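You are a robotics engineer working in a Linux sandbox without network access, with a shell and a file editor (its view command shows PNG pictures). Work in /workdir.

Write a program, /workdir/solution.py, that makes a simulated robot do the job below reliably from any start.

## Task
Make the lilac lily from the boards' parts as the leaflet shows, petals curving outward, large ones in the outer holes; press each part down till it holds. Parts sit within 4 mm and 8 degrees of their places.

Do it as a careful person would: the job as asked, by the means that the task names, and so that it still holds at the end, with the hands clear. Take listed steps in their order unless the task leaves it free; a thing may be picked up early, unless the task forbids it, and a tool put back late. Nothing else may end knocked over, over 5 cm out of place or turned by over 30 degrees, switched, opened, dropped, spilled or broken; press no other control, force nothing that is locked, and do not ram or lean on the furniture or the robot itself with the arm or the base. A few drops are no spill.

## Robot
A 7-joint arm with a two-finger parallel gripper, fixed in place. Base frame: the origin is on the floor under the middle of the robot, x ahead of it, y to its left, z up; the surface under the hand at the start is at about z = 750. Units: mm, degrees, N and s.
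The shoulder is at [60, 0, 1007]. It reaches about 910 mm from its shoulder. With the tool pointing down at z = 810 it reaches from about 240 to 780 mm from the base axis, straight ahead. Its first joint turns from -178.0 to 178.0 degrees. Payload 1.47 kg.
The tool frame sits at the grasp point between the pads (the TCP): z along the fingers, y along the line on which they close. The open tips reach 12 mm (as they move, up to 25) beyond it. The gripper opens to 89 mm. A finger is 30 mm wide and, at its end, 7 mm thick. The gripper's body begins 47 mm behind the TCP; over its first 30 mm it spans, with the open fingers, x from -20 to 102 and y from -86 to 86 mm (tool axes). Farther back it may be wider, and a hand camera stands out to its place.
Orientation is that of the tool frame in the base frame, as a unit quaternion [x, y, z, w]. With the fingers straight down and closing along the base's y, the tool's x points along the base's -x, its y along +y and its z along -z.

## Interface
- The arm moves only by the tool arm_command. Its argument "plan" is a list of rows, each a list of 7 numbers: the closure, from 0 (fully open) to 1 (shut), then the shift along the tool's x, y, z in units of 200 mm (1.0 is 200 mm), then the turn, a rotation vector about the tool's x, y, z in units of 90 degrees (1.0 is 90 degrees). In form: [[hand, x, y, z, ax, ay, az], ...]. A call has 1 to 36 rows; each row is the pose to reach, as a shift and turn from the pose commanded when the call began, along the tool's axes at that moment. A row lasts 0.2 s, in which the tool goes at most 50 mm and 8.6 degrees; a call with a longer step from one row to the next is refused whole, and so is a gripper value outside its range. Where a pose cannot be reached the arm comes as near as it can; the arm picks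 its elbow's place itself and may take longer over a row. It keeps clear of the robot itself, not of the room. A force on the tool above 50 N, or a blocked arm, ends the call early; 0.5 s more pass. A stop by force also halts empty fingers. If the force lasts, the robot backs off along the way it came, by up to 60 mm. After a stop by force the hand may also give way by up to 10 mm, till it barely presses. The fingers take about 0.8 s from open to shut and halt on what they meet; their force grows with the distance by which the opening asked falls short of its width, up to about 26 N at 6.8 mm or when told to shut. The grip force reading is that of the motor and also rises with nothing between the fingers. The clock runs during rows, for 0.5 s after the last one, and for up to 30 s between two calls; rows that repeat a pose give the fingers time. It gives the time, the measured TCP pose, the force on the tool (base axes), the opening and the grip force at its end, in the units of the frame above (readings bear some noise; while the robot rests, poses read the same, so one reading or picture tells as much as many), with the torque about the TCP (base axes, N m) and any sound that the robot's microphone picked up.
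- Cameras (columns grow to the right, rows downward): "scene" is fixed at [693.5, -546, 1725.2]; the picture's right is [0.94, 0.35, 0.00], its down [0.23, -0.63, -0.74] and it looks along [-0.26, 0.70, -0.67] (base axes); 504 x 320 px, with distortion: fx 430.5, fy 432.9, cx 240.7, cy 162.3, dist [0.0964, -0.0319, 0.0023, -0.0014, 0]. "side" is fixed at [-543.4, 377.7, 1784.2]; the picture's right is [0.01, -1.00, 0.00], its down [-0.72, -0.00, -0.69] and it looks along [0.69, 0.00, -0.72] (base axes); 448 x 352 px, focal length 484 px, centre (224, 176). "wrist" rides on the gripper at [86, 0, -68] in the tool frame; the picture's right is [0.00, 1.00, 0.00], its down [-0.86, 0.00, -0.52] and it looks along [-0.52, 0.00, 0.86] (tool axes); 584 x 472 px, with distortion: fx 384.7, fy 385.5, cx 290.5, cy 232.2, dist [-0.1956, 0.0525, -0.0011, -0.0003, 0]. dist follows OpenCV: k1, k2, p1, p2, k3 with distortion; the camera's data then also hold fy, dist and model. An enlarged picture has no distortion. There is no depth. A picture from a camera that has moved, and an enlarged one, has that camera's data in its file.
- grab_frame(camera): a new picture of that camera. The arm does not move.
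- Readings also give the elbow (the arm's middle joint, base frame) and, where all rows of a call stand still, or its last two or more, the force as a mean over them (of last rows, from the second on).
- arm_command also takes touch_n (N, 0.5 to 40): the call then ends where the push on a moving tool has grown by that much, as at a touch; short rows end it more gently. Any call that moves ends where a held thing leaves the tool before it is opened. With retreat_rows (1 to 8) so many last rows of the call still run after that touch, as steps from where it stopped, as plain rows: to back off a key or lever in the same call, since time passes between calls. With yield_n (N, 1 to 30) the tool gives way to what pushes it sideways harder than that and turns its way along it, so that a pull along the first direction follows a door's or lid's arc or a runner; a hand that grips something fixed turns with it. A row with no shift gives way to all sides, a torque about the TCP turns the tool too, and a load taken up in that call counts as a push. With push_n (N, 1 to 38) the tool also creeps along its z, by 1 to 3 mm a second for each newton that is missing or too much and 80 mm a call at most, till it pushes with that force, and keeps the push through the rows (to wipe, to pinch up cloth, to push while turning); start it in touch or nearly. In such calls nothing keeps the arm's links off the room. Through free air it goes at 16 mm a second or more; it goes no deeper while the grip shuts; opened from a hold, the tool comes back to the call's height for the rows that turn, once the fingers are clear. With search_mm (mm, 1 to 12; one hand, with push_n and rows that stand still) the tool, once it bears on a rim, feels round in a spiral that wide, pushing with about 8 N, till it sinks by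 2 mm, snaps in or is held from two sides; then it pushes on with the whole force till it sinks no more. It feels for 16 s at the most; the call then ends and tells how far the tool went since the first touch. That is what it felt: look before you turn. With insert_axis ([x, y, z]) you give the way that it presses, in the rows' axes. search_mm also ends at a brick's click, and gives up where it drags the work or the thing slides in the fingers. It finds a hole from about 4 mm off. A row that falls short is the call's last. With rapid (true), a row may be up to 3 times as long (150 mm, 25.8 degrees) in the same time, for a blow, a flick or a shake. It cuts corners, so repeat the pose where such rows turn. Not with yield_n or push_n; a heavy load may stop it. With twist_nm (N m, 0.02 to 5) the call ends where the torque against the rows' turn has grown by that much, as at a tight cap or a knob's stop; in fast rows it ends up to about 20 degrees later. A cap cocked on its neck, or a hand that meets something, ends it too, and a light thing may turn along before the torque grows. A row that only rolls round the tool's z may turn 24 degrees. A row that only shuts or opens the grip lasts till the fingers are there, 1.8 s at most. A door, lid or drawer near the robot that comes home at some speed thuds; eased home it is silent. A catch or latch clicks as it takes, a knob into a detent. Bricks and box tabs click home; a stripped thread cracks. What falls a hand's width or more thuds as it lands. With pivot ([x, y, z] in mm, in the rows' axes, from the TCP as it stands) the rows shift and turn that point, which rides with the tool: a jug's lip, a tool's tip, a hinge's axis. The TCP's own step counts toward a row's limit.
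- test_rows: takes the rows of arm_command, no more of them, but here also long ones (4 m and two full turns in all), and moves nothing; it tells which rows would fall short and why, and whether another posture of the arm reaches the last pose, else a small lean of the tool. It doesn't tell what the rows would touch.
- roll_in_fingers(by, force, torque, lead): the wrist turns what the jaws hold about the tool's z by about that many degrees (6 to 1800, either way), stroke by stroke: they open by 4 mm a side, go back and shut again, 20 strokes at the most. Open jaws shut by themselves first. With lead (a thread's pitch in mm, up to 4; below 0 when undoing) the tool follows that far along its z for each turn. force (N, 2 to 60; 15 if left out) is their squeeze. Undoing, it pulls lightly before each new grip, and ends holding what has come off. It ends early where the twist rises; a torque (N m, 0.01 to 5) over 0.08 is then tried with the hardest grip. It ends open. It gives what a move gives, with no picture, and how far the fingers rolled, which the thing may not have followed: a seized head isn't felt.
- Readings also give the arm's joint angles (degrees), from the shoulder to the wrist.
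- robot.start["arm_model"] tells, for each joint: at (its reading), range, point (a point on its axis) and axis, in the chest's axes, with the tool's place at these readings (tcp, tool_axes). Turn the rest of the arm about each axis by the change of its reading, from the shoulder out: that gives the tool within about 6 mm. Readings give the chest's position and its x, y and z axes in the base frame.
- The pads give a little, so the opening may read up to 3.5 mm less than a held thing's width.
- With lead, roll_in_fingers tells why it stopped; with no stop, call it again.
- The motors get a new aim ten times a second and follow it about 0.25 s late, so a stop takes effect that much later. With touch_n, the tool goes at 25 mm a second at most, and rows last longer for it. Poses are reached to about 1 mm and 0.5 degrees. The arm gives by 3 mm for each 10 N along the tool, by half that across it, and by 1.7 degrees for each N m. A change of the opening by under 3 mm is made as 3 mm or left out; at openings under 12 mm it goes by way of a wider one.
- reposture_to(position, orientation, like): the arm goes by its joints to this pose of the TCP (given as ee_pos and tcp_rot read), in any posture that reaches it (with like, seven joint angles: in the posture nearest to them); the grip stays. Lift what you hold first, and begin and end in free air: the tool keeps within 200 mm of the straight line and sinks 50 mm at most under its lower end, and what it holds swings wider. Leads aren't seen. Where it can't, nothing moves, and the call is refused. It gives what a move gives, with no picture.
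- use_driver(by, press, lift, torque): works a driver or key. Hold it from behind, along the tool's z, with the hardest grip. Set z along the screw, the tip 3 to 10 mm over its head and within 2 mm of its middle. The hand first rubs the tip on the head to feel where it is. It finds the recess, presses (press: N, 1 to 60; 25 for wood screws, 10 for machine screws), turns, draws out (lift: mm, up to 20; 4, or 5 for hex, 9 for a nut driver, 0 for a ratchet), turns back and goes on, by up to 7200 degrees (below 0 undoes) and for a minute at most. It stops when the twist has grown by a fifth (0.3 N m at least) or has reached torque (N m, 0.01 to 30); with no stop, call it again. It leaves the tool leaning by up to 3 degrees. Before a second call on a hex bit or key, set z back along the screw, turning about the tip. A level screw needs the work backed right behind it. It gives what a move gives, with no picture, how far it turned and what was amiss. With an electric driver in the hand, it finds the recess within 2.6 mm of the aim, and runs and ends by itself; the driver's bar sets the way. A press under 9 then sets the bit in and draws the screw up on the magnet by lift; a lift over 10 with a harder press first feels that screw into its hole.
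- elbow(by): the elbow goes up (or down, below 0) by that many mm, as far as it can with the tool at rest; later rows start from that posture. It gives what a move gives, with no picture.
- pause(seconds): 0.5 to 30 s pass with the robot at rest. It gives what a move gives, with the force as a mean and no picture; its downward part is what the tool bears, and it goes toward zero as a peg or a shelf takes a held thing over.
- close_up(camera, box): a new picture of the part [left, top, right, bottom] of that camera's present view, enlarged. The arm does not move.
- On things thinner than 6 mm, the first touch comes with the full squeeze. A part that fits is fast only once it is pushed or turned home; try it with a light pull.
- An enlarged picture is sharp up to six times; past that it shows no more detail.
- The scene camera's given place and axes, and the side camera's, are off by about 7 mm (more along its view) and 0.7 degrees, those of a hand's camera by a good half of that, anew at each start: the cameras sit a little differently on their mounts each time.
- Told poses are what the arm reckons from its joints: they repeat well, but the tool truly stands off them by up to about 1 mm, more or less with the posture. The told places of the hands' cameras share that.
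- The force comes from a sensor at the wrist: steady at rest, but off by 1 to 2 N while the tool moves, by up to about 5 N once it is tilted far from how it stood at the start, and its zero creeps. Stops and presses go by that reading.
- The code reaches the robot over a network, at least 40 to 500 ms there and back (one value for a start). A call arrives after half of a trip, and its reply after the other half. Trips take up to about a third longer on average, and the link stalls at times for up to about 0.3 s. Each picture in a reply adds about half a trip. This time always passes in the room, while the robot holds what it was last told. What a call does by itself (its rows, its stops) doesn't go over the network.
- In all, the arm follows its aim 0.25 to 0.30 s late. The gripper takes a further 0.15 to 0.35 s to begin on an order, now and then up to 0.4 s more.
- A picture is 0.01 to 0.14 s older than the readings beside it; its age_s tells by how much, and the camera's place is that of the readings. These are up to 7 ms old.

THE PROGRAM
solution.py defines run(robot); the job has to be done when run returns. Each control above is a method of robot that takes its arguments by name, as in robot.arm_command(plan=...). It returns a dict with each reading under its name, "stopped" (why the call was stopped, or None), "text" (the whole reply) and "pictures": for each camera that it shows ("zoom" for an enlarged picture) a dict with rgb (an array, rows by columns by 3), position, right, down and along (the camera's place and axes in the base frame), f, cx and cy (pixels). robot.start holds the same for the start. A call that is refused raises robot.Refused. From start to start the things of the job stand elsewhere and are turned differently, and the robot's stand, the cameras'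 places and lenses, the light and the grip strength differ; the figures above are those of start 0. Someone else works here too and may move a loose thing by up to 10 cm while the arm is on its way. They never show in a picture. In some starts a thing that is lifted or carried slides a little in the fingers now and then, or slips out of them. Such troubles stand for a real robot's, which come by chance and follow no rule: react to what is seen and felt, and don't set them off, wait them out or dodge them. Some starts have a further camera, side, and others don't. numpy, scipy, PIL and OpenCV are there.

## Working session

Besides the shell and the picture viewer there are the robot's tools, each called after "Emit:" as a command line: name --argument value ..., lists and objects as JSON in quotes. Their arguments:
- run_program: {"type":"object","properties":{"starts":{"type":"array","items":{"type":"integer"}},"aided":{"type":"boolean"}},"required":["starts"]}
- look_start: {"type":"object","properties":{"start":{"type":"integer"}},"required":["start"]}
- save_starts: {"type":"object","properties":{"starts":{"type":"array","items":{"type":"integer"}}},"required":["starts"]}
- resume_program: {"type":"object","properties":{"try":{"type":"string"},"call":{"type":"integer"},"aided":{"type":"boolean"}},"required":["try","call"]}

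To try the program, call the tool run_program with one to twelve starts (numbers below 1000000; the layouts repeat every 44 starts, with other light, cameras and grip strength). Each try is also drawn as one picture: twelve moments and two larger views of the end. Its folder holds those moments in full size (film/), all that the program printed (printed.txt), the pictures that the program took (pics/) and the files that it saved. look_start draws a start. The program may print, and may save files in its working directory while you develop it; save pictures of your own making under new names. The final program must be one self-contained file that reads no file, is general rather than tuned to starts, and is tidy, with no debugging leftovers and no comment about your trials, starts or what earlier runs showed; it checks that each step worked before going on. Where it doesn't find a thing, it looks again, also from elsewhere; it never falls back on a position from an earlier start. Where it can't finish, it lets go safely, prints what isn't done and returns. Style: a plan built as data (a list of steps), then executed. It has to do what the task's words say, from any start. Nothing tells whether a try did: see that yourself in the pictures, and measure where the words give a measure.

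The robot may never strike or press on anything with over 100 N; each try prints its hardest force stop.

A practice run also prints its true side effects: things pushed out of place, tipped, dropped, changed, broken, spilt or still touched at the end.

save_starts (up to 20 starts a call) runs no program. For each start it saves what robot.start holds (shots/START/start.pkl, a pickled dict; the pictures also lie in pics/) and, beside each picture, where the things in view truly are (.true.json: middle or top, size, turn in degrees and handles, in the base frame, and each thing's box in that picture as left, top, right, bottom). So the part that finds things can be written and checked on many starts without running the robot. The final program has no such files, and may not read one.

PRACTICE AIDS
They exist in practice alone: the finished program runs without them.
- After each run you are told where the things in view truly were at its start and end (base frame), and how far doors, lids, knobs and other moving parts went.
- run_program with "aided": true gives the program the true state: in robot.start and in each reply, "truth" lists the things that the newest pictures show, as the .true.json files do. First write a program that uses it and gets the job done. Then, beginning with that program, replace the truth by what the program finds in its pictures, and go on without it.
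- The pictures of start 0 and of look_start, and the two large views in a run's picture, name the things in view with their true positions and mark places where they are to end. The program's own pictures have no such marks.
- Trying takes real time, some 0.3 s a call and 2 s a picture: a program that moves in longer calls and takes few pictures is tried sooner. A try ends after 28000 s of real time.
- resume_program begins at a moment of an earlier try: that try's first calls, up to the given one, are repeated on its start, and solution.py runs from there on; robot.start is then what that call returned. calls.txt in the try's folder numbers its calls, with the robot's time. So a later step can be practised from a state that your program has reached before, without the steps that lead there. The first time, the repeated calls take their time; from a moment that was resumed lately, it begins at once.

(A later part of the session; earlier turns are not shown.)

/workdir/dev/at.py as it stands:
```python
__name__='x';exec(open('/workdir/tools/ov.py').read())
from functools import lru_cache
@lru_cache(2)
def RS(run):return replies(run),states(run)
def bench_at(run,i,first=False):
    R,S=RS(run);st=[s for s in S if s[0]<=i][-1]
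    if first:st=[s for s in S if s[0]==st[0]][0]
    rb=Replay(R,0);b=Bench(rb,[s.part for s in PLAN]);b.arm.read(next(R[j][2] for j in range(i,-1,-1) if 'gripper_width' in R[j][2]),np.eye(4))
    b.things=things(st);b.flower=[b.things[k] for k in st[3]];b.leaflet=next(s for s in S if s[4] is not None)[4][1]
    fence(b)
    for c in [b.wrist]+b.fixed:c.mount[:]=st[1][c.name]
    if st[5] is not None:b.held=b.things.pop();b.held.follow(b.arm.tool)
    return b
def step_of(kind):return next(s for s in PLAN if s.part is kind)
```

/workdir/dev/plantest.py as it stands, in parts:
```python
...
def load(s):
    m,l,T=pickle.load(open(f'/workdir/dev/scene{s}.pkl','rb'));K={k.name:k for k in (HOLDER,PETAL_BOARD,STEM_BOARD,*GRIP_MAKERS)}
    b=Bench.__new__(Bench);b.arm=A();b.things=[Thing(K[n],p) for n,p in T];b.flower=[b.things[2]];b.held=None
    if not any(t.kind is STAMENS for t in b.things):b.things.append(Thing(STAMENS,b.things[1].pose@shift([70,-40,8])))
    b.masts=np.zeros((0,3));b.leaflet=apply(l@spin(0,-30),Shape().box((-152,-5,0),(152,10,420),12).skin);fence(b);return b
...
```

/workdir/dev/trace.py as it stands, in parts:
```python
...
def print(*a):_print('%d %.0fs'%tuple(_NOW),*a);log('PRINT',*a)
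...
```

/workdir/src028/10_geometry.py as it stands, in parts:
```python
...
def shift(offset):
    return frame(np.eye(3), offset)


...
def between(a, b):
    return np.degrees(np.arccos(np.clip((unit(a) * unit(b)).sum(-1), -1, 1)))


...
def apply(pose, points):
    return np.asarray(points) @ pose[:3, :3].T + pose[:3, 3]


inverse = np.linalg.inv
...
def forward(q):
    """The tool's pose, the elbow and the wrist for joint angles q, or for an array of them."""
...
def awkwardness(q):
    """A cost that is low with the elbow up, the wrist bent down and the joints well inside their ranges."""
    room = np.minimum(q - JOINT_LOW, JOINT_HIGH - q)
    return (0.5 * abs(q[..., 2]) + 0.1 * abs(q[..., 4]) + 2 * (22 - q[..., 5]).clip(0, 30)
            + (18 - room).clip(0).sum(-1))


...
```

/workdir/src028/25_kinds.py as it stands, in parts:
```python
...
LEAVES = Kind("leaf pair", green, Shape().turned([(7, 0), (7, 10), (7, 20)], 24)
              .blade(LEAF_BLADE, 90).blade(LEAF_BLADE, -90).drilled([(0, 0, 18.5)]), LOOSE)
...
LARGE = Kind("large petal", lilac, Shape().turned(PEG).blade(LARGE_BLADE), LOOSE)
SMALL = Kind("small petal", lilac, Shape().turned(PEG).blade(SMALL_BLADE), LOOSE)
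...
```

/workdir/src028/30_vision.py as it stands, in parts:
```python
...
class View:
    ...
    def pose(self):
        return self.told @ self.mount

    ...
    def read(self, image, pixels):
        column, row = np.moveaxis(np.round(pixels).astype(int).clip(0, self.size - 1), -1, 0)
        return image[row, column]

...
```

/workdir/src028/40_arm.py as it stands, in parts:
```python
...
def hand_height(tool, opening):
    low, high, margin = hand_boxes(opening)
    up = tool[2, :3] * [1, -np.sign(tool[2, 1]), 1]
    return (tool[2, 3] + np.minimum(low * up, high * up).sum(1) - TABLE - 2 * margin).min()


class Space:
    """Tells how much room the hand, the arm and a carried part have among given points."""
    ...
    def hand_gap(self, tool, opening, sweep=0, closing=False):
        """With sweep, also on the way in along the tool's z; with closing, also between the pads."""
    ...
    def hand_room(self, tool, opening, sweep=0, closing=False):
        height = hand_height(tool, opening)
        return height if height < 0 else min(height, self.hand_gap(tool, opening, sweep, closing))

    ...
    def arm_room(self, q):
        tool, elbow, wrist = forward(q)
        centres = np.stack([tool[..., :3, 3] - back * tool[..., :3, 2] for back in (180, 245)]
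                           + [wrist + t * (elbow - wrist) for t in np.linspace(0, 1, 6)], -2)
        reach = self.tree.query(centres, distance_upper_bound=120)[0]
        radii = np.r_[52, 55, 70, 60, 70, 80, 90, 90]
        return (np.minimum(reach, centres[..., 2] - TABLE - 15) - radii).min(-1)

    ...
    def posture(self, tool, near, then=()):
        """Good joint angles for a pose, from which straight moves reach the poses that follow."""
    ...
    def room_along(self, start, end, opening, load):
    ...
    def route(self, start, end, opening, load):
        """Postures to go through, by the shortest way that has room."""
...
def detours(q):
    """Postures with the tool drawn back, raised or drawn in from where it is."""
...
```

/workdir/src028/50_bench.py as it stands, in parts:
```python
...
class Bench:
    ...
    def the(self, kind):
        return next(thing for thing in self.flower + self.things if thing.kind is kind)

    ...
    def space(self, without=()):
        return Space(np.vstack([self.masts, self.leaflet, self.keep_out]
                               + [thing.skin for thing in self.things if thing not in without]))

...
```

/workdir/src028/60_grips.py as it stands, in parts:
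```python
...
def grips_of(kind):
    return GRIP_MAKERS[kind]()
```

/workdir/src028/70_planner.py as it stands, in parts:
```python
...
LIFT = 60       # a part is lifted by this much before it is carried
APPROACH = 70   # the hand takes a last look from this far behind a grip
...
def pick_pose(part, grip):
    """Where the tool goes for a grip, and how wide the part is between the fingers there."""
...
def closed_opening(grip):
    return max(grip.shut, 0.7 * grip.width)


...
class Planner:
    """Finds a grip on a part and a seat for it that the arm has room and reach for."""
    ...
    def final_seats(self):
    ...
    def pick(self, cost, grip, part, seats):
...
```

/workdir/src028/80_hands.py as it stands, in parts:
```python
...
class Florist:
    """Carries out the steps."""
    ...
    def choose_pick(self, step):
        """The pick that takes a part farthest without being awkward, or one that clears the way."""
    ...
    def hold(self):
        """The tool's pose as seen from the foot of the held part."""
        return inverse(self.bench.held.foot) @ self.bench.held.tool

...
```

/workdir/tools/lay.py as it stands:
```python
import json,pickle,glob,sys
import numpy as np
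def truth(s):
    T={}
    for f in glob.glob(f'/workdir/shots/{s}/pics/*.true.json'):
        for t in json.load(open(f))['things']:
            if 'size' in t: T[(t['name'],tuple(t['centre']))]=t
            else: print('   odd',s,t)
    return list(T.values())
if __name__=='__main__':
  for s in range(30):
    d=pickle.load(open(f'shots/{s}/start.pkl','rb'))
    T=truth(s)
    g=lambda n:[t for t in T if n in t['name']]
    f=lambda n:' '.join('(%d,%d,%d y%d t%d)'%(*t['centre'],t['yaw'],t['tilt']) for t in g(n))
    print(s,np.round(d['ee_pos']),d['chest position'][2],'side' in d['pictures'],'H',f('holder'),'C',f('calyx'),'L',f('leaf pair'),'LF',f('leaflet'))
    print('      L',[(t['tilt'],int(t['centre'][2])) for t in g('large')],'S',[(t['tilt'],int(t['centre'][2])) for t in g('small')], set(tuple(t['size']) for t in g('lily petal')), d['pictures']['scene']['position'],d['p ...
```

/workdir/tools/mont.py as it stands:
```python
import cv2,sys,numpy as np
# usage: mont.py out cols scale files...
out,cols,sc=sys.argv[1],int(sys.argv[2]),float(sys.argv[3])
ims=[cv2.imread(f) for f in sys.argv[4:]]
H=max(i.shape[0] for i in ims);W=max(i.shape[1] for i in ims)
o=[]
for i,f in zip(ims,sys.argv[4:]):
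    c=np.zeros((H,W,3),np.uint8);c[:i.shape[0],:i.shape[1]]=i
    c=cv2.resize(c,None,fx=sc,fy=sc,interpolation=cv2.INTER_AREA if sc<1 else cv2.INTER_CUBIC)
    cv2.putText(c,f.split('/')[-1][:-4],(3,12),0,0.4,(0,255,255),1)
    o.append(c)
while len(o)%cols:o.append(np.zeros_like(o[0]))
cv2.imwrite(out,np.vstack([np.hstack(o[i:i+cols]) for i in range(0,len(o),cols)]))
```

```bash
cd /workdir && cat > /tmp/r.py <<'E'
exec(open('/workdir/dev/at.py').read())
for run,i,k in (('028_start17',646,SMALL),('028_start17',258,LARGE),('028_start24',400,SMALL),('028_start7',881,SMALL)):
    b=bench_at(run,i);f=Florist(b);p=f.choose_pick(step_of(k));sp=b.space();a=b.arm;o=a.opening
    print(run,i,'cost',p.cost,'part',p.part.middle,'from',a.joints,a.tool[:3,3],'to',p.posture,forward(p.posture)[0][:3,3],'open',o,'rooms',[round(sp.room_along(q,q,o,None),1) for q in (a.joints,p.posture)],'narrow',round(sp.room_along(p.posture,p.posture,p.opening,None),1),sp.route(a.joints,p.posture,o,None) is not None)
    t=forward(p.posture)[0]
    print('  arm',sp.arm_room(p.posture),'hand',sp.hand_room(t,o,closing=True), 'tool z',t[:3,2],'x',t[:3,0],'awk',awkwardness(p.posture))
    for n,pts in (('mast',b.masts),('leaflet',b.leaflet),('keep',b.keep_out)):
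        s=Space(pts);print('   ',n,s.arm_room(p.posture),s.hand_gap(t,o))
    st=[a.joints,p.posture,*detours(a.joints),*detours(p.posture)]
    for q in st:print('    ',q,forward(q)[0][:3,3],round(sp.room_along(q,q,o,None),1),round(sp.room_along(a.joints,q,o,None),1),round(sp.room_along(q,p.posture,o,None),1))
E
OMP_NUM_THREADS=1 python /tmp/r.py
```

```text
028_start17 646 cost 177.94987441929663 part [316.   76.3 761.3] from [ -7.4  -6.  -18.4  97.5   9.5  93.7  64.5] [ 454.8 -148.  1122.8] to [ 11.2 -17.9  -1.3 153.8   4.5  53.4  24. ] [343.1  63.2 854.6] open 25.2 rooms [np.float64(20.0), np.float64(6.5)] narrow 6.5 False
  arm 16.05883063337683 hand 6.475094078670779 tool z [-0.2  0.  -1. ] x [ 0.9 -0.3 -0.2] awk 10.830324209340942
    mast 214.87900902694264 20.0
    leaflet 214.87900902694264 20.0
    keep 214.87900902694264 20.0
     [ -7.4  -6.  -18.4  97.5   9.5  93.7  64.5] [ 454.8 -148.2 1122.2] 20.0 20.0 -1.9
     [ 11.2 -17.9  -1.3 153.8   4.5  53.4  24. ] [343.1  63.2 854.6] 6.5 -1.9 6.5
     [-20.6   0.    0.   90.    0.   90.   64.5] [ 500.9 -165.6 1130.7] 20.0 20.0 -1.2
     [ -9.2   1.3 -21.   76.2  12.  108.6  63. ] [ 454.8 -165.7 1200.3] 20.0 20.0 -4.5
     [ -7.6 -20.  -16.8 110.4   5.9  93.9  66.9] [ 388.2 -126.5 1122.2] 20.0 20.0 -2.4
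     [ -9.5 -37.2 -14.6 122.7   3.1  98.2  69.4] [ 302.7  -98.6 1122.2] 20.0 20.0 -1.1
     [ -7.6 -20.  -16.8 110.4   5.9  93.9  66.9] [ 388.2 -126.5 1122.2] 20.0 20.0 -2.4
     [ -9.5 -37.2 -14.6 122.7   3.1  98.2  69.4] [ 302.7  -98.6 1122.2] 20.0 20.0 -1.1
     [ -7.6 -20.  -16.8 110.4   5.9  93.9  66.9] [ 388.2 -126.5 1122.2] 20.0 20.0 -2.4
     [ -9.5 -37.2 -14.6 122.7   3.1  98.2  69.4] [ 302.7  -98.6 1122.2] 20.0 20.0 -1.1
     [12.6  0.   0.  90.   0.  90.  24. ] [ 519.7  102.6 1130.7] 20.0 20.0 -6.1
     [ 10.6 -23.2  -1.7 143.9   3.4  68.6  24.5] [356.6  59.9 933.4] -18.0 -7.8 -18.0
     [ 11.  -25.   -1.2 147.6   3.8  66.6  25.1] [343.1  63.2 920. ] -19.4 -2.5 -19.4
     [ 10.6 -41.9  -1.1 158.6   3.4  72.5  25.4] [274.3  50.5 920. ] 13.9 1.8 -1.2
     [ 10.9 -29.   -1.2 135.6   3.4  82.6  26.1] [ 343.1   63.2 1010. ] 20.0 20.0 -1.6
     [ 10.6 -44.3  -1.1 145.1   3.2  88.4  26.4] [ 274.3   50.5 1010. ] 20.0 20.0 -5.4
     [ 11.  -27.2  -1.3 116.2   3.4 100.2  27.1] [ 343.    63.2 1119.9] 20.0 20.0 -7.2
     [ 10.8 -40.3  -1.2 124.6   3.3 104.8  27.4] [ 274.3   50.5 1120. ] 20.0 20.0 -3.3
028_start17 258 cost 97.64622142806664 part [433.5 188.3 770.9] from [  0.8 -19.4  -0.5 125.    0.2  74.   76.6] [ 440.5    2.9 1037.2] to [ 19.   -6.2  -3.9 144.5  30.5  40.3  82. ] [431.4 154.9 864.9] open 24.8 rooms [np.float64(19.9), np.float64(8.5)] narrow 8.5 False
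  arm 12.043261216214518 hand 8.480990998222865 tool z [ 0.   0.3 -0.9] x [-0.  -0.9 -0.3] awk 5.459204162113947
    mast 216.65083732973926 20.0
    leaflet 216.65083732973926 20.0
    keep 216.65083732973926 20.0
     [  0.8 -19.4  -0.5 125.    0.2  74.   76.6] [ 440.6    2.8 1037.1] 19.9 19.9 -6.8
     [ 19.   -6.2  -3.9 144.5  30.5  40.3  82. ] [431.4 154.9 864.9] 8.5 -6.8 8.5
     [ 0.4  0.   0.  90.   0.  90.  76.6] [ 531.     3.5 1130.7] 20.0 19.9 -4.0
     [  0.8 -18.5  -0.5 111.1   0.2  87.   76.6] [ 440.1    2.3 1117.1] 20.0 19.9 -4.0
     [  0.8 -33.6  -0.4 135.8   0.1  77.4  76.7] [ 370.6    2.4 1037.1] 20.0 19.9 -7.8
     [  0.7 -53.2  -0.4 146.3   0.1  86.5  76.8] [ 280.6    1.8 1036.9] 20.0 19.9 -2.6
     [  0.8 -33.6  -0.4 135.8   0.1  77.4  76.7] [ 370.6    2.4 1037.1] 20.0 19.9 -7.8
     [  0.7 -53.2  -0.4 146.3   0.1  86.5  76.8] [ 280.6    1.8 1036.9] 20.0 19.9 -2.6
     [  0.8 -18.3  -0.5 110.5   0.2  87.5  76.7] [ 440.6    2.8 1120. ] 20.0 19.9 -3.2
     [  0.8 -31.5  -0.4 120.8   0.1  90.4  76.7] [ 370.6    2.4 1120. ] 20.0 19.9 -1.4
     [  0.7 -48.6  -0.3 130.3   0.1  97.9  76.8] [ 280.6    1.8 1120. ] 20.0 19.9 -7.6
     [22.6  0.   0.  90.   0.  90.  82. ] [ 494.7  181.3 1130.7] 20.0 19.9 -1.2
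     [ 15.7 -15.5  -6.2 140.   22.9  54.1  86.5] [431.3 127.1 939.9] -14.3 -2.0 -14.3
     [ 18.  -12.7  -4.  141.   25.2  49.2  88. ] [431.4 154.9 920. ] -20.9 -3.8 -20.9
     [ 16.1 -27.5  -3.8 153.5  23.3  51.6  88.6] [365.6 131.2 920. ] 10.6 -1.8 -0.9
     [ 16.9 -18.6  -3.9 131.5  20.8  63.8  94.5] [ 431.4  154.9 1010. ] 20.0 6.5 -6.2
     [ 15.2 -33.1  -3.9 142.7  19.3  67.2  95. ] [ 365.6  131.2 1010. ] 20.0 8.5 -5.2
     [ 11.9 -54.2  -4.6 153.9  16.7  77.3  95.9] [ 280.7  100.8 1009.9] 20.0 18.0 -4.1
     [ 16.5 -19.3  -4.3 114.5  18.7  80.7 100.2] [ 431.3  154.8 1119.9] 20.0 19.9 -1.7
     [ 15.4 -32.5  -4.5 124.6  17.6  83.8 100.4] [ 365.6  131.2 1120. ] 20.0 19.9 -6.1
     [ 13.3 -49.8  -5.2 134.1  16.1  91.9 101.1] [ 280.7  100.8 1119.9] 20.0 19.9 -1.2
028_start24 400 cost 36.6296291260758 part [ 76.9 500.9 759.1] from [ 21.4  -3.9  10.  128.5  16.2  56.3  82.2] [407.1 264.2 928.6] to [ 84.9   8.5   4.5 126.1  -0.9  45.5   0. ] [ 65.5 469.4 857.4] open 24.8 rooms [np.float64(20.0), np.float64(20.0)] narrow 20.0 True
  arm 220.3640262640222 hand 20.0 tool z [-0. -0. -1.] x [-0.  1. -0.] awk 2.3203280290870625
    mast 220.3640262640222 20.0
    leaflet 220.3640262640222 20.0
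    keep 220.3640262640222 20.0
     [ 21.4  -3.9  10.  128.5  16.2  56.3  82.2] [407.4 264.1 928.6] 20.0 20.0 -1.4
     [ 84.9   8.5   4.5 126.1  -0.9  45.5   0. ] [ 65.5 469.4 857.4] 20.0 -1.4 20.0
     [37.2  0.   0.  90.   0.  90.  82.2] [ 435.   285.  1130.7] 20.0 20.0 20.0
     [ 19.9  -8.    8.2 119.6  14.8  69.6  82.6] [ 416.4  248.9 1006.6] 20.0 20.0 1.6
     [ 21.5 -17.6   9.3 141.8  18.6  57.1  79.9] [348.7 226.  928.6] 20.0 20.0 20.0
     [ 22.  -38.1   7.6 156.7  19.6  63.2  78.7] [273.1 177.1 928.3] 20.0 20.0 20.0
     [ 20.9  -8.2   9.4 119.3  15.   69.5  84.8] [ 407.4  264.1 1010. ] 20.0 20.0 4.3
     [ 20.9 -22.1   8.3 132.   16.8  71.1  82.9] [ 348.3  225.9 1009.8] 20.0 20.0 20.0
     [ 21.2 -41.3   6.1 145.2  17.1  77.6  81.8] [ 273.1  177.1 1010. ] 20.0 20.0 20.0
     [ 20.5  -8.1   8.7 101.4  14.   87.1  88.4] [ 407.4  264.1 1120. ] 20.0 20.0 20.0
     [ 20.4 -21.5   7.1 113.7  15.3  88.6  86.5] [ 348.6  226.  1120. ] 20.0 20.0 20.0
     [ 20.7 -38.6   4.6 125.8  15.6  94.1  85.2] [ 273.   176.9 1119.9] 20.0 20.0 20.0
     [89.3  0.   0.  90.   0.  90.   0. ] [  65.6  471.  1130.7] 20.0 11.7 20.0
     [ 84.8   1.7   4.6 120.   -0.2  58.3  -0.6] [ 65.5 469.4 937.4] 20.0 0.7 20.0
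     [ 84.8   2.9   4.6 121.6  -0.3  55.5  -0.5] [ 65.5 469.2 920.1] 20.0 -1.3 20.0
     [ 85.4 -10.    5.1 135.9   1.1  54.1  -0.3] [ 55.8 399.9 919.8] 20.0 16.8 20.0
     [ 87.1 -28.6   5.7 151.7   3.3  56.9   0.3] [ 43.4 310.9 920. ] 20.0 20.0 20.0
     [ 84.7  -1.5   4.5 111.5   0.1  70.   -0.8] [  65.5  469.4 1010. ] 20.0 6.8 20.0
     [ 85.2 -14.9   4.9 125.3   1.3  69.6  -0.6] [  55.8  399.7 1010. ] 20.0 19.9 20.0
     [ 86.6 -33.1   5.2 139.7   3.   73.3   0.1] [  43.4  310.7 1009.9] 20.0 20.0 20.0
     [84.7 -0.8  4.6 92.7  0.1 88.1 -0.7] [  65.5  469.4 1120. ] 20.0 12.2 20.0
     [ 85.  -14.4   4.7 106.8   1.2  87.6  -0.5] [  55.9  399.8 1119.9] 20.0 20.0 20.0
     [ 86.1 -31.3   4.8 120.4   2.5  90.8   0.2] [  43.4  310.5 1119.9] 20.0 20.0 20.0
028_start7 881 cost 63.66765930570292 part [505.3 341.1 759.3] from [ 30.8 -12.9  -4.6 137.4  13.7  50.3 107.9] [414.1 213.9 939. ] to [-47.7  50.   78.7 135.1 -94.8  30.   50. ] [469.5 306.3 839.7] open 89.0 rooms [np.float64(20.0), np.float64(18.7)] narrow 18.7 False
  arm 174.81587199717353 hand 18.749446200018724 tool z [ 0.4  0.4 -0.8] x [0.6 0.6 0.5] awk 48.84211561474145
    mast 174.81587199717353 20.0
    leaflet 174.81587199717353 20.0
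    keep 174.81587199717353 20.0
     [ 30.8 -12.9  -4.6 137.4  13.7  50.3 107.9] [414.1 213.8 938.9] 20.0 20.0 -3.1
     [-47.7  50.   78.7 135.1 -94.8  30.   50. ] [469.5 306.3 839.7] 18.7 -3.1 18.7
     [ 31.1   0.    0.   90.    0.   90.  107.9] [ 463.2  243.5 1130.7] 20.0 20.0 -4.6
     [ 29.3 -18.6  -5.8 129.4  11.1  64.1 109.3] [ 413.8  195.9 1016.9] 20.0 20.0 -4.5
     [ 29.9 -27.6  -4.1 149.8  12.2  52.4 109.1] [351.9 181.7 938.9] 20.0 20.0 -0.9
     [ 30.3 -16.9  -4.5 129.2  11.6  62.3 111. ] [ 414.1  213.8 1010. ] 20.0 20.0 -2.0
     [ 29.5 -31.3  -4.  140.7  10.5  65.1 112. ] [ 351.9  181.7 1010. ] 20.0 20.0 -4.0
     [ 27.9 -52.2  -3.5 152.4   9.2  74.2 113.5] [ 271.9  140.4 1010. ] 20.0 20.0 -3.6
     [ 30.1 -17.2  -4.6 111.5  10.4  79.9 114.3] [ 414.1  213.8 1120. ] 20.0 20.0 -3.5
     [ 29.6 -30.5  -4.1 122.2   9.6  82.5 115.1] [ 351.9  181.7 1120. ] 20.0 20.0 -1.1
     [ 28.6 -47.9  -3.7 132.2   8.8  89.7 116.4] [ 271.9  140.4 1120. ] 20.0 20.0 -2.2
     [36.8  0.   0.  90.   0.  90.  50. ] [ 437.2  282.1 1130.7] 20.0 20.0 -1.8
     [-67.7  47.   98.7 144.  -78.2  32.6  38.4] [440.9 274.5 907.3] 20.0 -2.4 15.8
     [-57.3  47.1  94.5 135.6 -76.2  35.3  37.9] [469.5 306.3 920. ] 20.0 -1.0 5.9
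```

```bash
cd /workdir && ls shots | head -60 | tr '\n' ' '; ls shots/0/pics; python - <<'E'
import json,glob,numpy as np
for s in range(30):
    T={}
    best=[]
    for f in glob.glob(f'shots/{s}/pics/*.true.json'):
        d=json.load(open(f))
        d=d if isinstance(d,list) else d.get('things',d)
        if len(d)>len(best):best=d
    h=[t for t in best if 'holder' in t['name'] and 'stem' in t['name']][0]
    c=np.array(h['centre'])
    o=[]
    for t in best:
        n=t['name']
        k='L' if 'large lily' in n else 'S' if 'small lily' in n else 'leaf' if 'leaf pair' in n else 'cal' if 'calyx' in n else 'PB' if 'petal board' in n else 'SB' if 'stem board' in n else 'sta' if 'stamen' in n else None
        if k:o.append((k,int(np.linalg.norm((np.array(t['centre'])-c)[:2])),int(t.get('tilt',0))))
    print(s,c[:2].round(),' '.join('%s%d%s'%(k,d,'^' if t<20 else '') for k,d,t in sorted(o)))
E
```

```text
0 1 10 11 12 13 132006 13202 14 143 15 16 17 17603 18 188 19 2 20 21 22 23 233 24 25 26 27 278 28 29 3 323 368 4 413 44 4400 440007 44004 45 458 5 503 53 57 6 68 7 8 880008 88005 8801 9 98 000_scene.json
000_scene.png
000_scene.true.json
000_side.json
000_side.png
000_side.true.json
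000_wrist.json
000_wrist.png
000_wrist.true.json
0 [392. 353.] L184 L355 L373 PB265^ S237 S302 S308 SB235^ cal189^ leaf320^ sta300^
1 [588. 317.] L210 L256 L412 PB321^ S301 S389 S461 cal316^ leaf157^ sta327^
2 [452. 334.] L158 L233 L286 PB246^ S177 S241 S330 SB239^ cal184^ leaf294^ sta318^
3 [436. 462.] L154^ L267 L369 S269 S344 S345 SB307^ cal137^ leaf389^ sta384^
4 [631. 309.] L182 L265^ L385 S331 S378 S439 SB271^ cal273^ leaf341^ sta351^
5 [538. 346.] L197 L277^ L354 PB303^ S255 S305 S454 SB242^ cal223^ leaf402^ sta321^
6 [546. 281.] L203 L260 L418 PB334^ S222 S386 S469 cal427^ leaf241^ sta340^
7 [562. 430.] L239 L403 L427 PB286^ S201 S343 S373 cal298^ leaf288^ sta363^
8 [434. 435.] L183^ L287 L389 S125 S261 S305 SB301^ cal175^ leaf332^ sta382^
9 [ 466. -249.] L201 L258^ L334^ PB263^ S307 S339 S454 cal271^ leaf284^ sta319^
10 [528. -27.] L264 L346 L403 S218 S331 S464 SB236^ cal183 leaf428^ sta317^
11 [472. 289.] L159 L302 L360 S200 S351^ S403 SB219^ cal304^ leaf231^ sta295^
12 [469. 422.] L279 L322 L342 PB226^ S164 S199 S268 cal457^ leaf396^ sta334^
13 [533. 323.] L222 L290^ L356 S153 S265 S417 SB297^ cal206 leaf267^ sta378^
14 [484. 394.] L163 L376 L382 S167 S280 S302 SB230^ cal275^ leaf253^ sta310^
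15 [550. 267.] L184 L305^ L362 PB323^ S243 S368 S418 cal287^ leaf255^ sta290^
16 [508. 300.] L204 L226 L288 PB220^ S101 S136 S354 cal163^ leaf306^ sta276^
17 [451. -34.] L226 L299^ L397 PB233^ S128 S178 S370 cal215^ leaf438^ sta391^
18 [612. 268.] L155 L443 L461 PB318^ S218 S275 S344 cal353^ leaf182^ sta335^
19 [ 392. -174.] L189^ L264^ L377 S283 S363 S407 SB246^ cal251^ leaf326^ sta311^
20 [489. 285.] L179 L240^ L346 PB256^ S274 S422 S449 cal288^ leaf254^ sta360^
21 [473. 393.] L182 L229 L430 S213 S327 S401 SB287^ cal259^ leaf321^ sta363^
22 [548. 371.] L167 L217 L319 PB244^ S252 S258^ S378 cal333^ leaf150^ sta424^
23 [ 429. -143.] L174 L337 L380 PB268^ S210 S233 S460 SB227^ cal235^ leaf361 sta306^
24 [511. 370.] L142 L298^ L370^ PB317^ S237^ S319 S443 SB234^ cal355^ leaf203^ sta315^
25 [474. -27.] L218 L303 L340 PB283^ S174 S396 S417 cal314^ leaf263^ sta318^
26 [442. 229.] L165^ L267 L366 PB243^ S153 S224 S325 SB218^ cal407^ leaf201^ sta289^
27 [508. -63.] L200 L234 L332 S233 S350 S355 SB262^ cal232^ leaf425^ sta342^ sta411^
28 [452. 337.] L200 L248^ L396 S165 S283 S314 SB303^ cal293^ leaf292^ sta384^
29 [428. 377.] L128 L243^ L412 PB272^ S276 S355 S359 SB256^ cal156^ leaf300^ sta336^
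```

```bash
cd /workdir && cat > /tmp/r.py <<'E'
exec(open('/workdir/dev/at.py').read())
from collections import Counter
b=bench_at('028_start7',63);part=b.the(LEAVES);P=Planner(b,step_of(LEAVES),part)
print(part.pose, [(t.kind.name,apply(inverse(part.pose),t.middle)) for t in b.things])
seats=P.final_seats()
for g in grips_of(LEAVES):
    t=part.pose@g.hold
    if between(t[:3,2],-Z)>65:continue
    tool,w=pick_pose(part,g);o=w+8;shut=closed_opening(g)
    per=[(t.kind.name,round(Space(t.skin).hand_gap(tool,o,APPROACH),1)) for t in b.things if t is not part]
    print(g.rolls,g.hold[:3,3],g.hold[:3,2],g.hold[:3,0],'w %.1f'%w,'h %.1f'%min(hand_height(tool,o),hand_height(tool,shut)),min(per,key=lambda p:p[1]),'shut %.1f'%P.space.hand_gap(tool,shut),'own %.1f'%P.own.hand_gap(inverse(part.pose)@tool,o),P.space.posture(tool@shift(-APPROACH*Z),b.arm.joints,[tool,shift(LIFT*Z)@tool]) is not None, P.pick(0,g,part,seats) is not None)
E
OMP_NUM_THREADS=1 python /tmp/r.py | cut -c1-250 | head -70; python tools/ov.py 3 1 028_start7:65,66,67
```

```text
[[  0.8   0.6   0.  631.1]
 [ -0.6   0.8   0.  149.3]
 [  0.   -0.    1.  757.7]
 [  0.    0.    0.    1. ]] [('petal board', array([-473.6,    7.8,    6.7])), ('stem board', array([-39.3, -34.5,   2.1])), ('holder', array([-231.8,  170.3,   12.8])), ('calyx', array([ 61.1, 116.5,  18.9])), ('leaf pair', array([ 0. ,  0. , 15.1])
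False [-14.4   0.   34.9] [ 0.5  0.  -0.9] [-0.9  0.  -0.5] w 18.0 h 13.4 ('stem board', np.float64(0.2)) shut 0.2 own 3.2 True False
False [-14.4   0.   34.9] [ 0.5  0.  -0.9] [0.9 0.  0.5] w 18.0 h 13.4 ('stem board', np.float64(5.2)) shut 0.8 own 3.2 True False
False [-12.9   0.   32.3] [ 0.5  0.  -0.9] [-0.9  0.  -0.5] w 18.0 h 10.8 ('stem board', np.float64(-2.4)) shut -2.4 own 3.2 True False
False [-12.9   0.   32.3] [ 0.5  0.  -0.9] [0.9 0.  0.5] w 18.0 h 10.8 ('stem board', np.float64(2.2)) shut 0.8 own 3.2 True False
False [-11.4   0.   29.7] [ 0.5  0.  -0.9] [-0.9  0.  -0.5] w 18.0 h 8.2 ('stem board', np.float64(-3.6)) shut -3.6 own 3.2 True False
False [-11.4   0.   29.7] [ 0.5  0.  -0.9] [0.9 0.  0.5] w 18.0 h 8.2 ('stem board', np.float64(1.3)) shut 0.7 own 3.2 True False
False [-9.9  0.  27.1] [ 0.5  0.  -0.9] [-0.9  0.  -0.5] w 18.0 h 5.6 ('stem board', np.float64(-5.7)) shut -5.7 own 3.2 True False
False [-9.9  0.  27.1] [ 0.5  0.  -0.9] [0.9 0.  0.5] w 18.0 h 5.6 ('stem board', np.float64(-1.2)) shut -1.3 own 3.2 True False
False [-7.5  0.  37.8] [ 0.3  0.  -1. ] [-1.   0.  -0.3] w 14.6 h 17.3 ('stem board', np.float64(5.7)) shut 0.6 own 4.0 True False
False [-7.5 -0.  37.8] [ 0.3  0.  -1. ] [1.  0.  0.3] w 14.6 h 17.3 ('stem board', np.float64(5.7)) shut 0.6 own 4.0 True False
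False [-6.7  0.  34.9] [ 0.3  0.  -1. ] [-1.   0.  -0.3] w 14.6 h 14.4 ('stem board', np.float64(5.2)) shut 0.5 own 4.0 True False
False [-6.7  0.  34.9] [ 0.3  0.  -1. ] [1.  0.  0.3] w 14.6 h 14.4 ('stem board', np.float64(5.2)) shut 0.5 own 4.0 True False
False [-5.9  0.  32. ] [ 0.3  0.  -1. ] [-1.   0.  -0.3] w 14.6 h 11.5 ('stem board', np.float64(3.3)) shut 0.5 own 4.0 True False
False [-5.9  0.  32. ] [ 0.3  0.  -1. ] [1.  0.  0.3] w 14.6 h 11.5 ('stem board', np.float64(3.3)) shut 0.5 own 4.0 True False
False [-5.1  0.  29.1] [ 0.3  0.  -1. ] [-1.   0.  -0.3] w 14.6 h 8.7 ('stem board', np.float64(0.5)) shut 0.4 own 4.0 True False
False [-5.1  0.  29.1] [ 0.3  0.  -1. ] [1.  0.  0.3] w 14.6 h 8.7 ('stem board', np.float64(0.5)) shut 0.4 own 4.0 True False
False [-0.   0.  38.8] [ 0.  0. -1.] [-1.  0. -0.] w 14.0 h 21.3 ('stem board', np.float64(5.4)) shut 0.6 own 4.0 True False
False [-0.   0.  38.8] [ 0.  0. -1.] [1. 0. 0.] w 14.0 h 21.3 ('stem board', np.float64(5.4)) shut 0.6 own 4.0 True False
False [-0.   0.  35.8] [ 0.  0. -1.] [-1.  0. -0.] w 14.6 h 18.4 ('stem board', np.float64(5.7)) shut 0.6 own 4.0 True False
False [-0.   0.  35.8] [ 0.  0. -1.] [1. 0. 0.] w 14.6 h 18.4 ('stem board', np.float64(5.7)) shut 0.6 own 4.0 True False
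False [-0.   0.  32.8] [ 0.  0. -1.] [-1.  0. -0.] w 14.6 h 15.4 ('stem board', np.float64(5.6)) shut 0.5 own 4.0 True False
False [-0.   0.  32.8] [ 0.  0. -1.] [1. 0. 0.] w 14.6 h 15.4 ('stem board', np.float64(5.6)) shut 0.5 own 4.0 True False
False [-0.   0.  29.8] [ 0.  0. -1.] [-1.  0. -0.] w 14.6 h 12.4 ('stem board', np.float64(4.1)) shut 0.4 own 4.0 True False
False [-0.   0.  29.8] [ 0.  0. -1.] [1. 0. 0.] w 14.6 h 12.4 ('stem board', np.float64(4.1)) shut 0.4 own 4.0 True False
False [ 7.5  0.  37.8] [-0.3  0.  -1. ] [-1.   0.   0.3] w 14.6 h 17.4 ('stamen bunch', np.float64(1.8)) shut 0.6 own 4.0 True False
False [ 7.5  0.  37.8] [-0.3  0.  -1. ] [ 1.   0.  -0.3] w 14.6 h 17.4 ('stamen bunch', np.float64(1.8)) shut 0.6 own 4.0 True False
False [ 6.7  0.  34.9] [-0.3  0.  -1. ] [-1.   0.   0.3] w 14.6 h 14.5 ('stamen bunch', np.float64(1.8)) shut 0.5 own 4.0 True False
False [ 6.7  0.  34.9] [-0.3  0.  -1. ] [ 1.   0.  -0.3] w 14.6 h 14.5 ('stamen bunch', np.float64(1.8)) shut 0.5 own 4.0 True False
False [ 5.9  0.  32. ] [-0.3  0.  -1. ] [-1.   0.   0.3] w 14.6 h 11.6 ('stamen bunch', np.float64(1.8)) shut 0.4 own 4.0 True False
False [ 5.9  0.  32. ] [-0.3  0.  -1. ] [ 1.   0.  -0.3] w 14.6 h 11.6 ('stamen bunch', np.float64(1.8)) shut 0.4 own 4.0 True False
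False [ 5.1  0.  29.1] [-0.3  0.  -1. ] [-1.   0.   0.3] w 14.6 h 8.7 ('stem board', np.float64(1.1)) shut 0.4 own 4.0 True False
False [ 5.1  0.  29.1] [-0.3  0.  -1. ] [ 1.   0.  -0.3] w 14.6 h 8.7 ('stem board', np.float64(1.1)) shut 0.4 own 4.0 True False
False [14.4  0.  34.9] [-0.5  0.  -0.9] [-0.9  0.   0.5] w 18.0 h 13.4 ('stamen bunch', np.float64(1.0)) shut 0.8 own 3.2 True False
False [14.4 -0.  34.9] [-0.5  0.  -0.9] [ 0.9  0.  -0.5] w 18.0 h 13.4 ('stamen bunch', np.float64(1.0)) shut 0.8 own 3.2 True False
False [12.9  0.  32.3] [-0.5  0.  -0.9] [-0.9  0.   0.5] w 18.0 h 10.8 ('stamen bunch', np.float64(1.0)) shut 0.8 own 3.2 True False
False [12.9 -0.  32.3] [-0.5  0.  -0.9] [ 0.9  0.  -0.5] w 18.0 h 10.8 ('stamen bunch', np.float64(1.0)) shut 0.8 own 3.2 True False
False [11.4  0.  29.7] [-0.5  0.  -0.9] [-0.9  0.   0.5] w 18.0 h 8.2 ('stem board', np.float64(0.7)) shut 0.6 own 3.2 True False
False [11.4 -0.  29.7] [-0.5  0.  -0.9] [ 0.9  0.  -0.5] w 18.0 h 8.2 ('stem board', np.float64(0.7)) shut 0.6 own 3.2 True False
False [ 9.9  0.  27.1] [-0.5  0.  -0.9] [-0.9  0.   0.5] w 18.0 h 5.6 ('stem board', np.float64(-1.0)) shut -0.9 own 3.2 True False
False [ 9.9 -0.  27.1] [-0.5  0.  -0.9] [ 0.9  0.  -0.5] w 18.0 h 5.6 ('stem board', np.float64(-1.0)) shut -0.9 own 3.2 True False
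```

View /workdir/view/m.png

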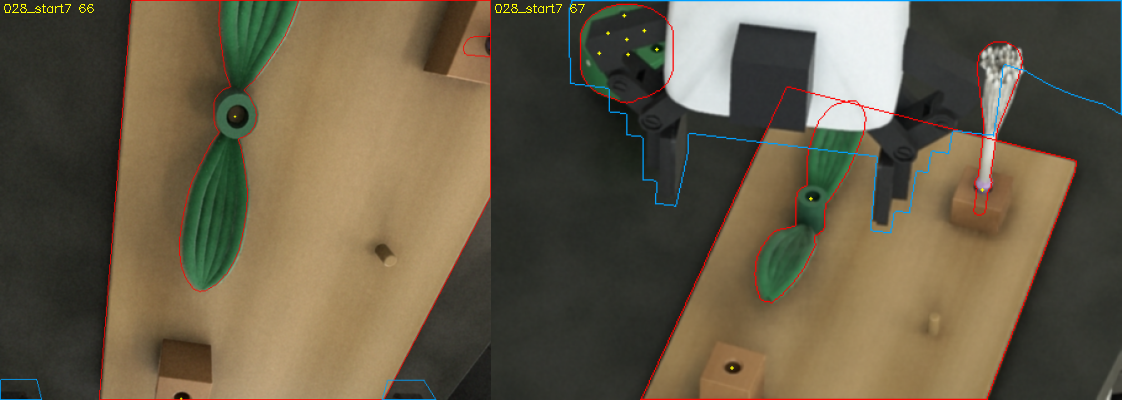

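```bash
cd /workdir && python tools/lg.py 028_start24 551 580 | cut -c1-200; python tools/lg.py 028_start7 853 882 | cut -c1-200; python tools/ov.py 3 0.8 028_start24:554,555,556 028_start7:856,857,858,859
```

```text
551 fit confirm 0.76 [0.4 0 0.1 0 0 0.1] small err[-0.5 -1.2 -0.5] tilt 0/0 yaw -101/-100
551 fit inspect 0.71 small err[0.4 -1.1 -0.1] tilt 3/0 yaw -99/-100
551 < inspect True [0.3 -0.6 1.4 -2.8 0 1.4] up [-0.1 -4.9 99.9]
551 < carry_out ======== small None cpu 16.9
551 < choose_pick small@[249 486 771] cost 90/41 up [-0.1 96 -24] hold [3.4 49 92] z [-23 -90 -36] w 9.3 open 23 tilt 38 cpu 2.0
556 fit pick_up 0.69 [0.1 -0.6 0 0 0 -0.3] small err[-0.2 0 -0.3] tilt 104/105 yaw -129/-129
560 r1 [168.2 548.1 798.4] F [0.1 1.2 2.9] w 4.80 26.10
561 r3 [167.6 548.6 799] F [-0.9 1.8 4.5] w 5.20 26.30
565 < find_again holder err[-0.2 0 -0.4] tilt 0/0 yaw 2/-87
567 . swing [-1.5 15.2 35.1 122.5 29.2 67.1 109.5] dq 228 dt 5.2 off 39 the held thing left the tool; the commanded pose is now the measured one
568 r1 [336.1 321.3 871.2] F [0.1 -0.5 0.1] w 14.00 0.10 thud
569 > look_again (array([315.1, 324.6, 770]), 300)
575 . swing [59.8 -1.1 16 125.5 -25.7 59.1 -6] dq 62 dt 3.3 off 12
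578 PRINT small: it is not in the fingers
578 > look_again (array([315.1, 324.6, 770]), 330)
853 < find_again holder err[0.2 -1 -0.9] tilt 0/0 yaw -4/154
853 fit inspect 0.63 small err[-1 -1.2 -0.4] tilt 0/0 yaw -32/-32
853 < inspect True [0 0 0 0 0 0] up [0 0 100]
853 < carry_out ======== small None cpu 22.3
853 < choose_pick small@[185 385 763] cost 75/31 up [0.7 96 -25] hold [8.6 47 87] z [-60 -79 5.6] w 10 open 26 tilt 38 cpu 3.0
862 r1 [271.1 340.4 790.1] F [-0.7 -0.1 5.9] w 6.40 26.80
863 r3 [272 340.9 790.9] F [0.3 0 7.1] w 6.10 26.60
864 r2 [270.1 340.4 797.4] F [0.1 1.8 3] w 4.50 25.80
867 < find_again holder err[0.2 -1 -0.9] tilt 0/0 yaw -4/154
869 . swing [57.5 2.5 4.1 129 -50.6 62.1 14] dq 10 dt 1 off 10 the held thing left the tool; the commanded pose is now the measured one
871 > look_again (array([414.2, 322.4, 770]), 300)
881 PRINT small: it is not in the fingers
881 < choose_pick small@[544 376 752] cost 64/6 up [-82 -51 21] hold [-17 9.8 66] z [81 -18 -54] w 11 open 28 tilt 32
881 PRINT small: there is no way to it
881 < choose_pick small@[544 376 752] cost 88/6 up [-82 -51 21] hold [-17 9.8 66] z [81 -18 -54] w 11 open 28 tilt 32
```

View /workdir/view/m.png

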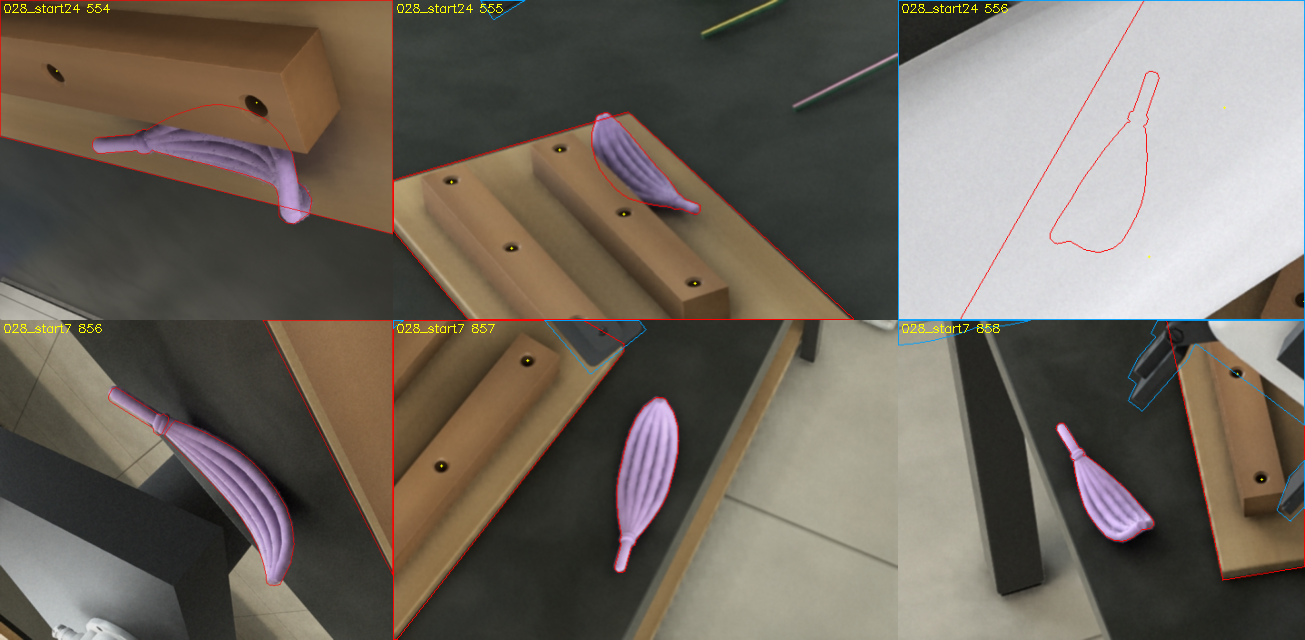

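```bash
cd /workdir && python - <<'E'
import json,glob
for f in glob.glob('shots/24/pics/*.true.json'):
    d=json.load(open(f));print(f,[ (t['name']) for t in (d if isinstance(d,list) else d['things'])])
E
cat dev/clutter.py | head -40; python tools/mont.py view/m.png 3 1 shots/24/pics/000_scene.png shots/7/pics/000_scene.png shots/17/pics/000_scene.png shots/24/pics/000_side.png shots/7/pics/000_side.png shots/17/pics/000_side.png
```

```text
shots/24/pics/000_wrist.true.json ['iron stem holder', 'green leaf pair', 'large lily petal', 'large lily petal', 'large lily petal', 'small lily petal', 'small lily petal', 'small lily petal', 'taped lily stem', 'green lily calyx', 'white lily stamen bunch', 'stem board', 'petal board', 'lily leaflet']
shots/24/pics/000_side.true.json ['iron stem holder', 'green leaf pair', 'large lily petal', 'large lily petal', 'large lily petal', 'small lily petal', 'small lily petal', 'small lily petal', 'taped lily stem', 'green lily calyx', 'white lily stamen bunch', 'stem board', 'petal board', 'lily leaflet']
shots/24/pics/000_scene.true.json ['iron stem holder', 'green leaf pair', 'large lily petal', 'large lily petal', 'large lily petal', 'small lily petal', 'small lily petal', 'small lily petal', 'taped lily stem', 'green lily calyx', 'white lily stamen bunch', 'stem board', 'petal board', 'lily leaflet']
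exec(open('/workdir/dev/off.py').read())
import collections
from lay import truth
out=collections.defaultdict(list)
runs={}
for d in sorted(glob.glob('/workdir/runs/0*')):runs.setdefault(int(d.split('start')[1]),[]).append(d.split('/')[-1])
for s in range(30):
    T={t['name']:t for t in truth(s)}
    if 'stem board' not in T or 'petal board' not in T:continue
    L,R=np.array(T['petal board']['centre']),np.array(T['stem board']['centre'])
    row=shift((L+R)/2*[1,1,0])@spin(2,heading(R-L))
    A=list(truth(s))
    for r in runs.get(s,[]):
        if r[:3] in('016','017','027'):
            try:A+=truths(replies(r)[:700])
            except Exception as e:pass
    seen=set()
    for t in A:
        if t['name'] in seen or 'size' not in t:continue
        seen.add(t['name']);out[t['name']].append(np.r_[s,apply(inverse(row),t['centre']),t['size'],wrap(t.get('yaw',0)-heading(R-L))])
for k,v in out.items():
    v=np.array(v);print('%-32s n%2d'%(k,len(v)),'x %4.0f..%4.0f y %4.0f..%4.0f z %.0f'%(v[:,1].min(),v[:,1].max(),v[:,2].min(),v[:,2].max(),v[:,3].max()),'size',v[0,4:7],'yaw %.0f..%.0f'%(v[:,7].min(),v[:,7].max()))
```

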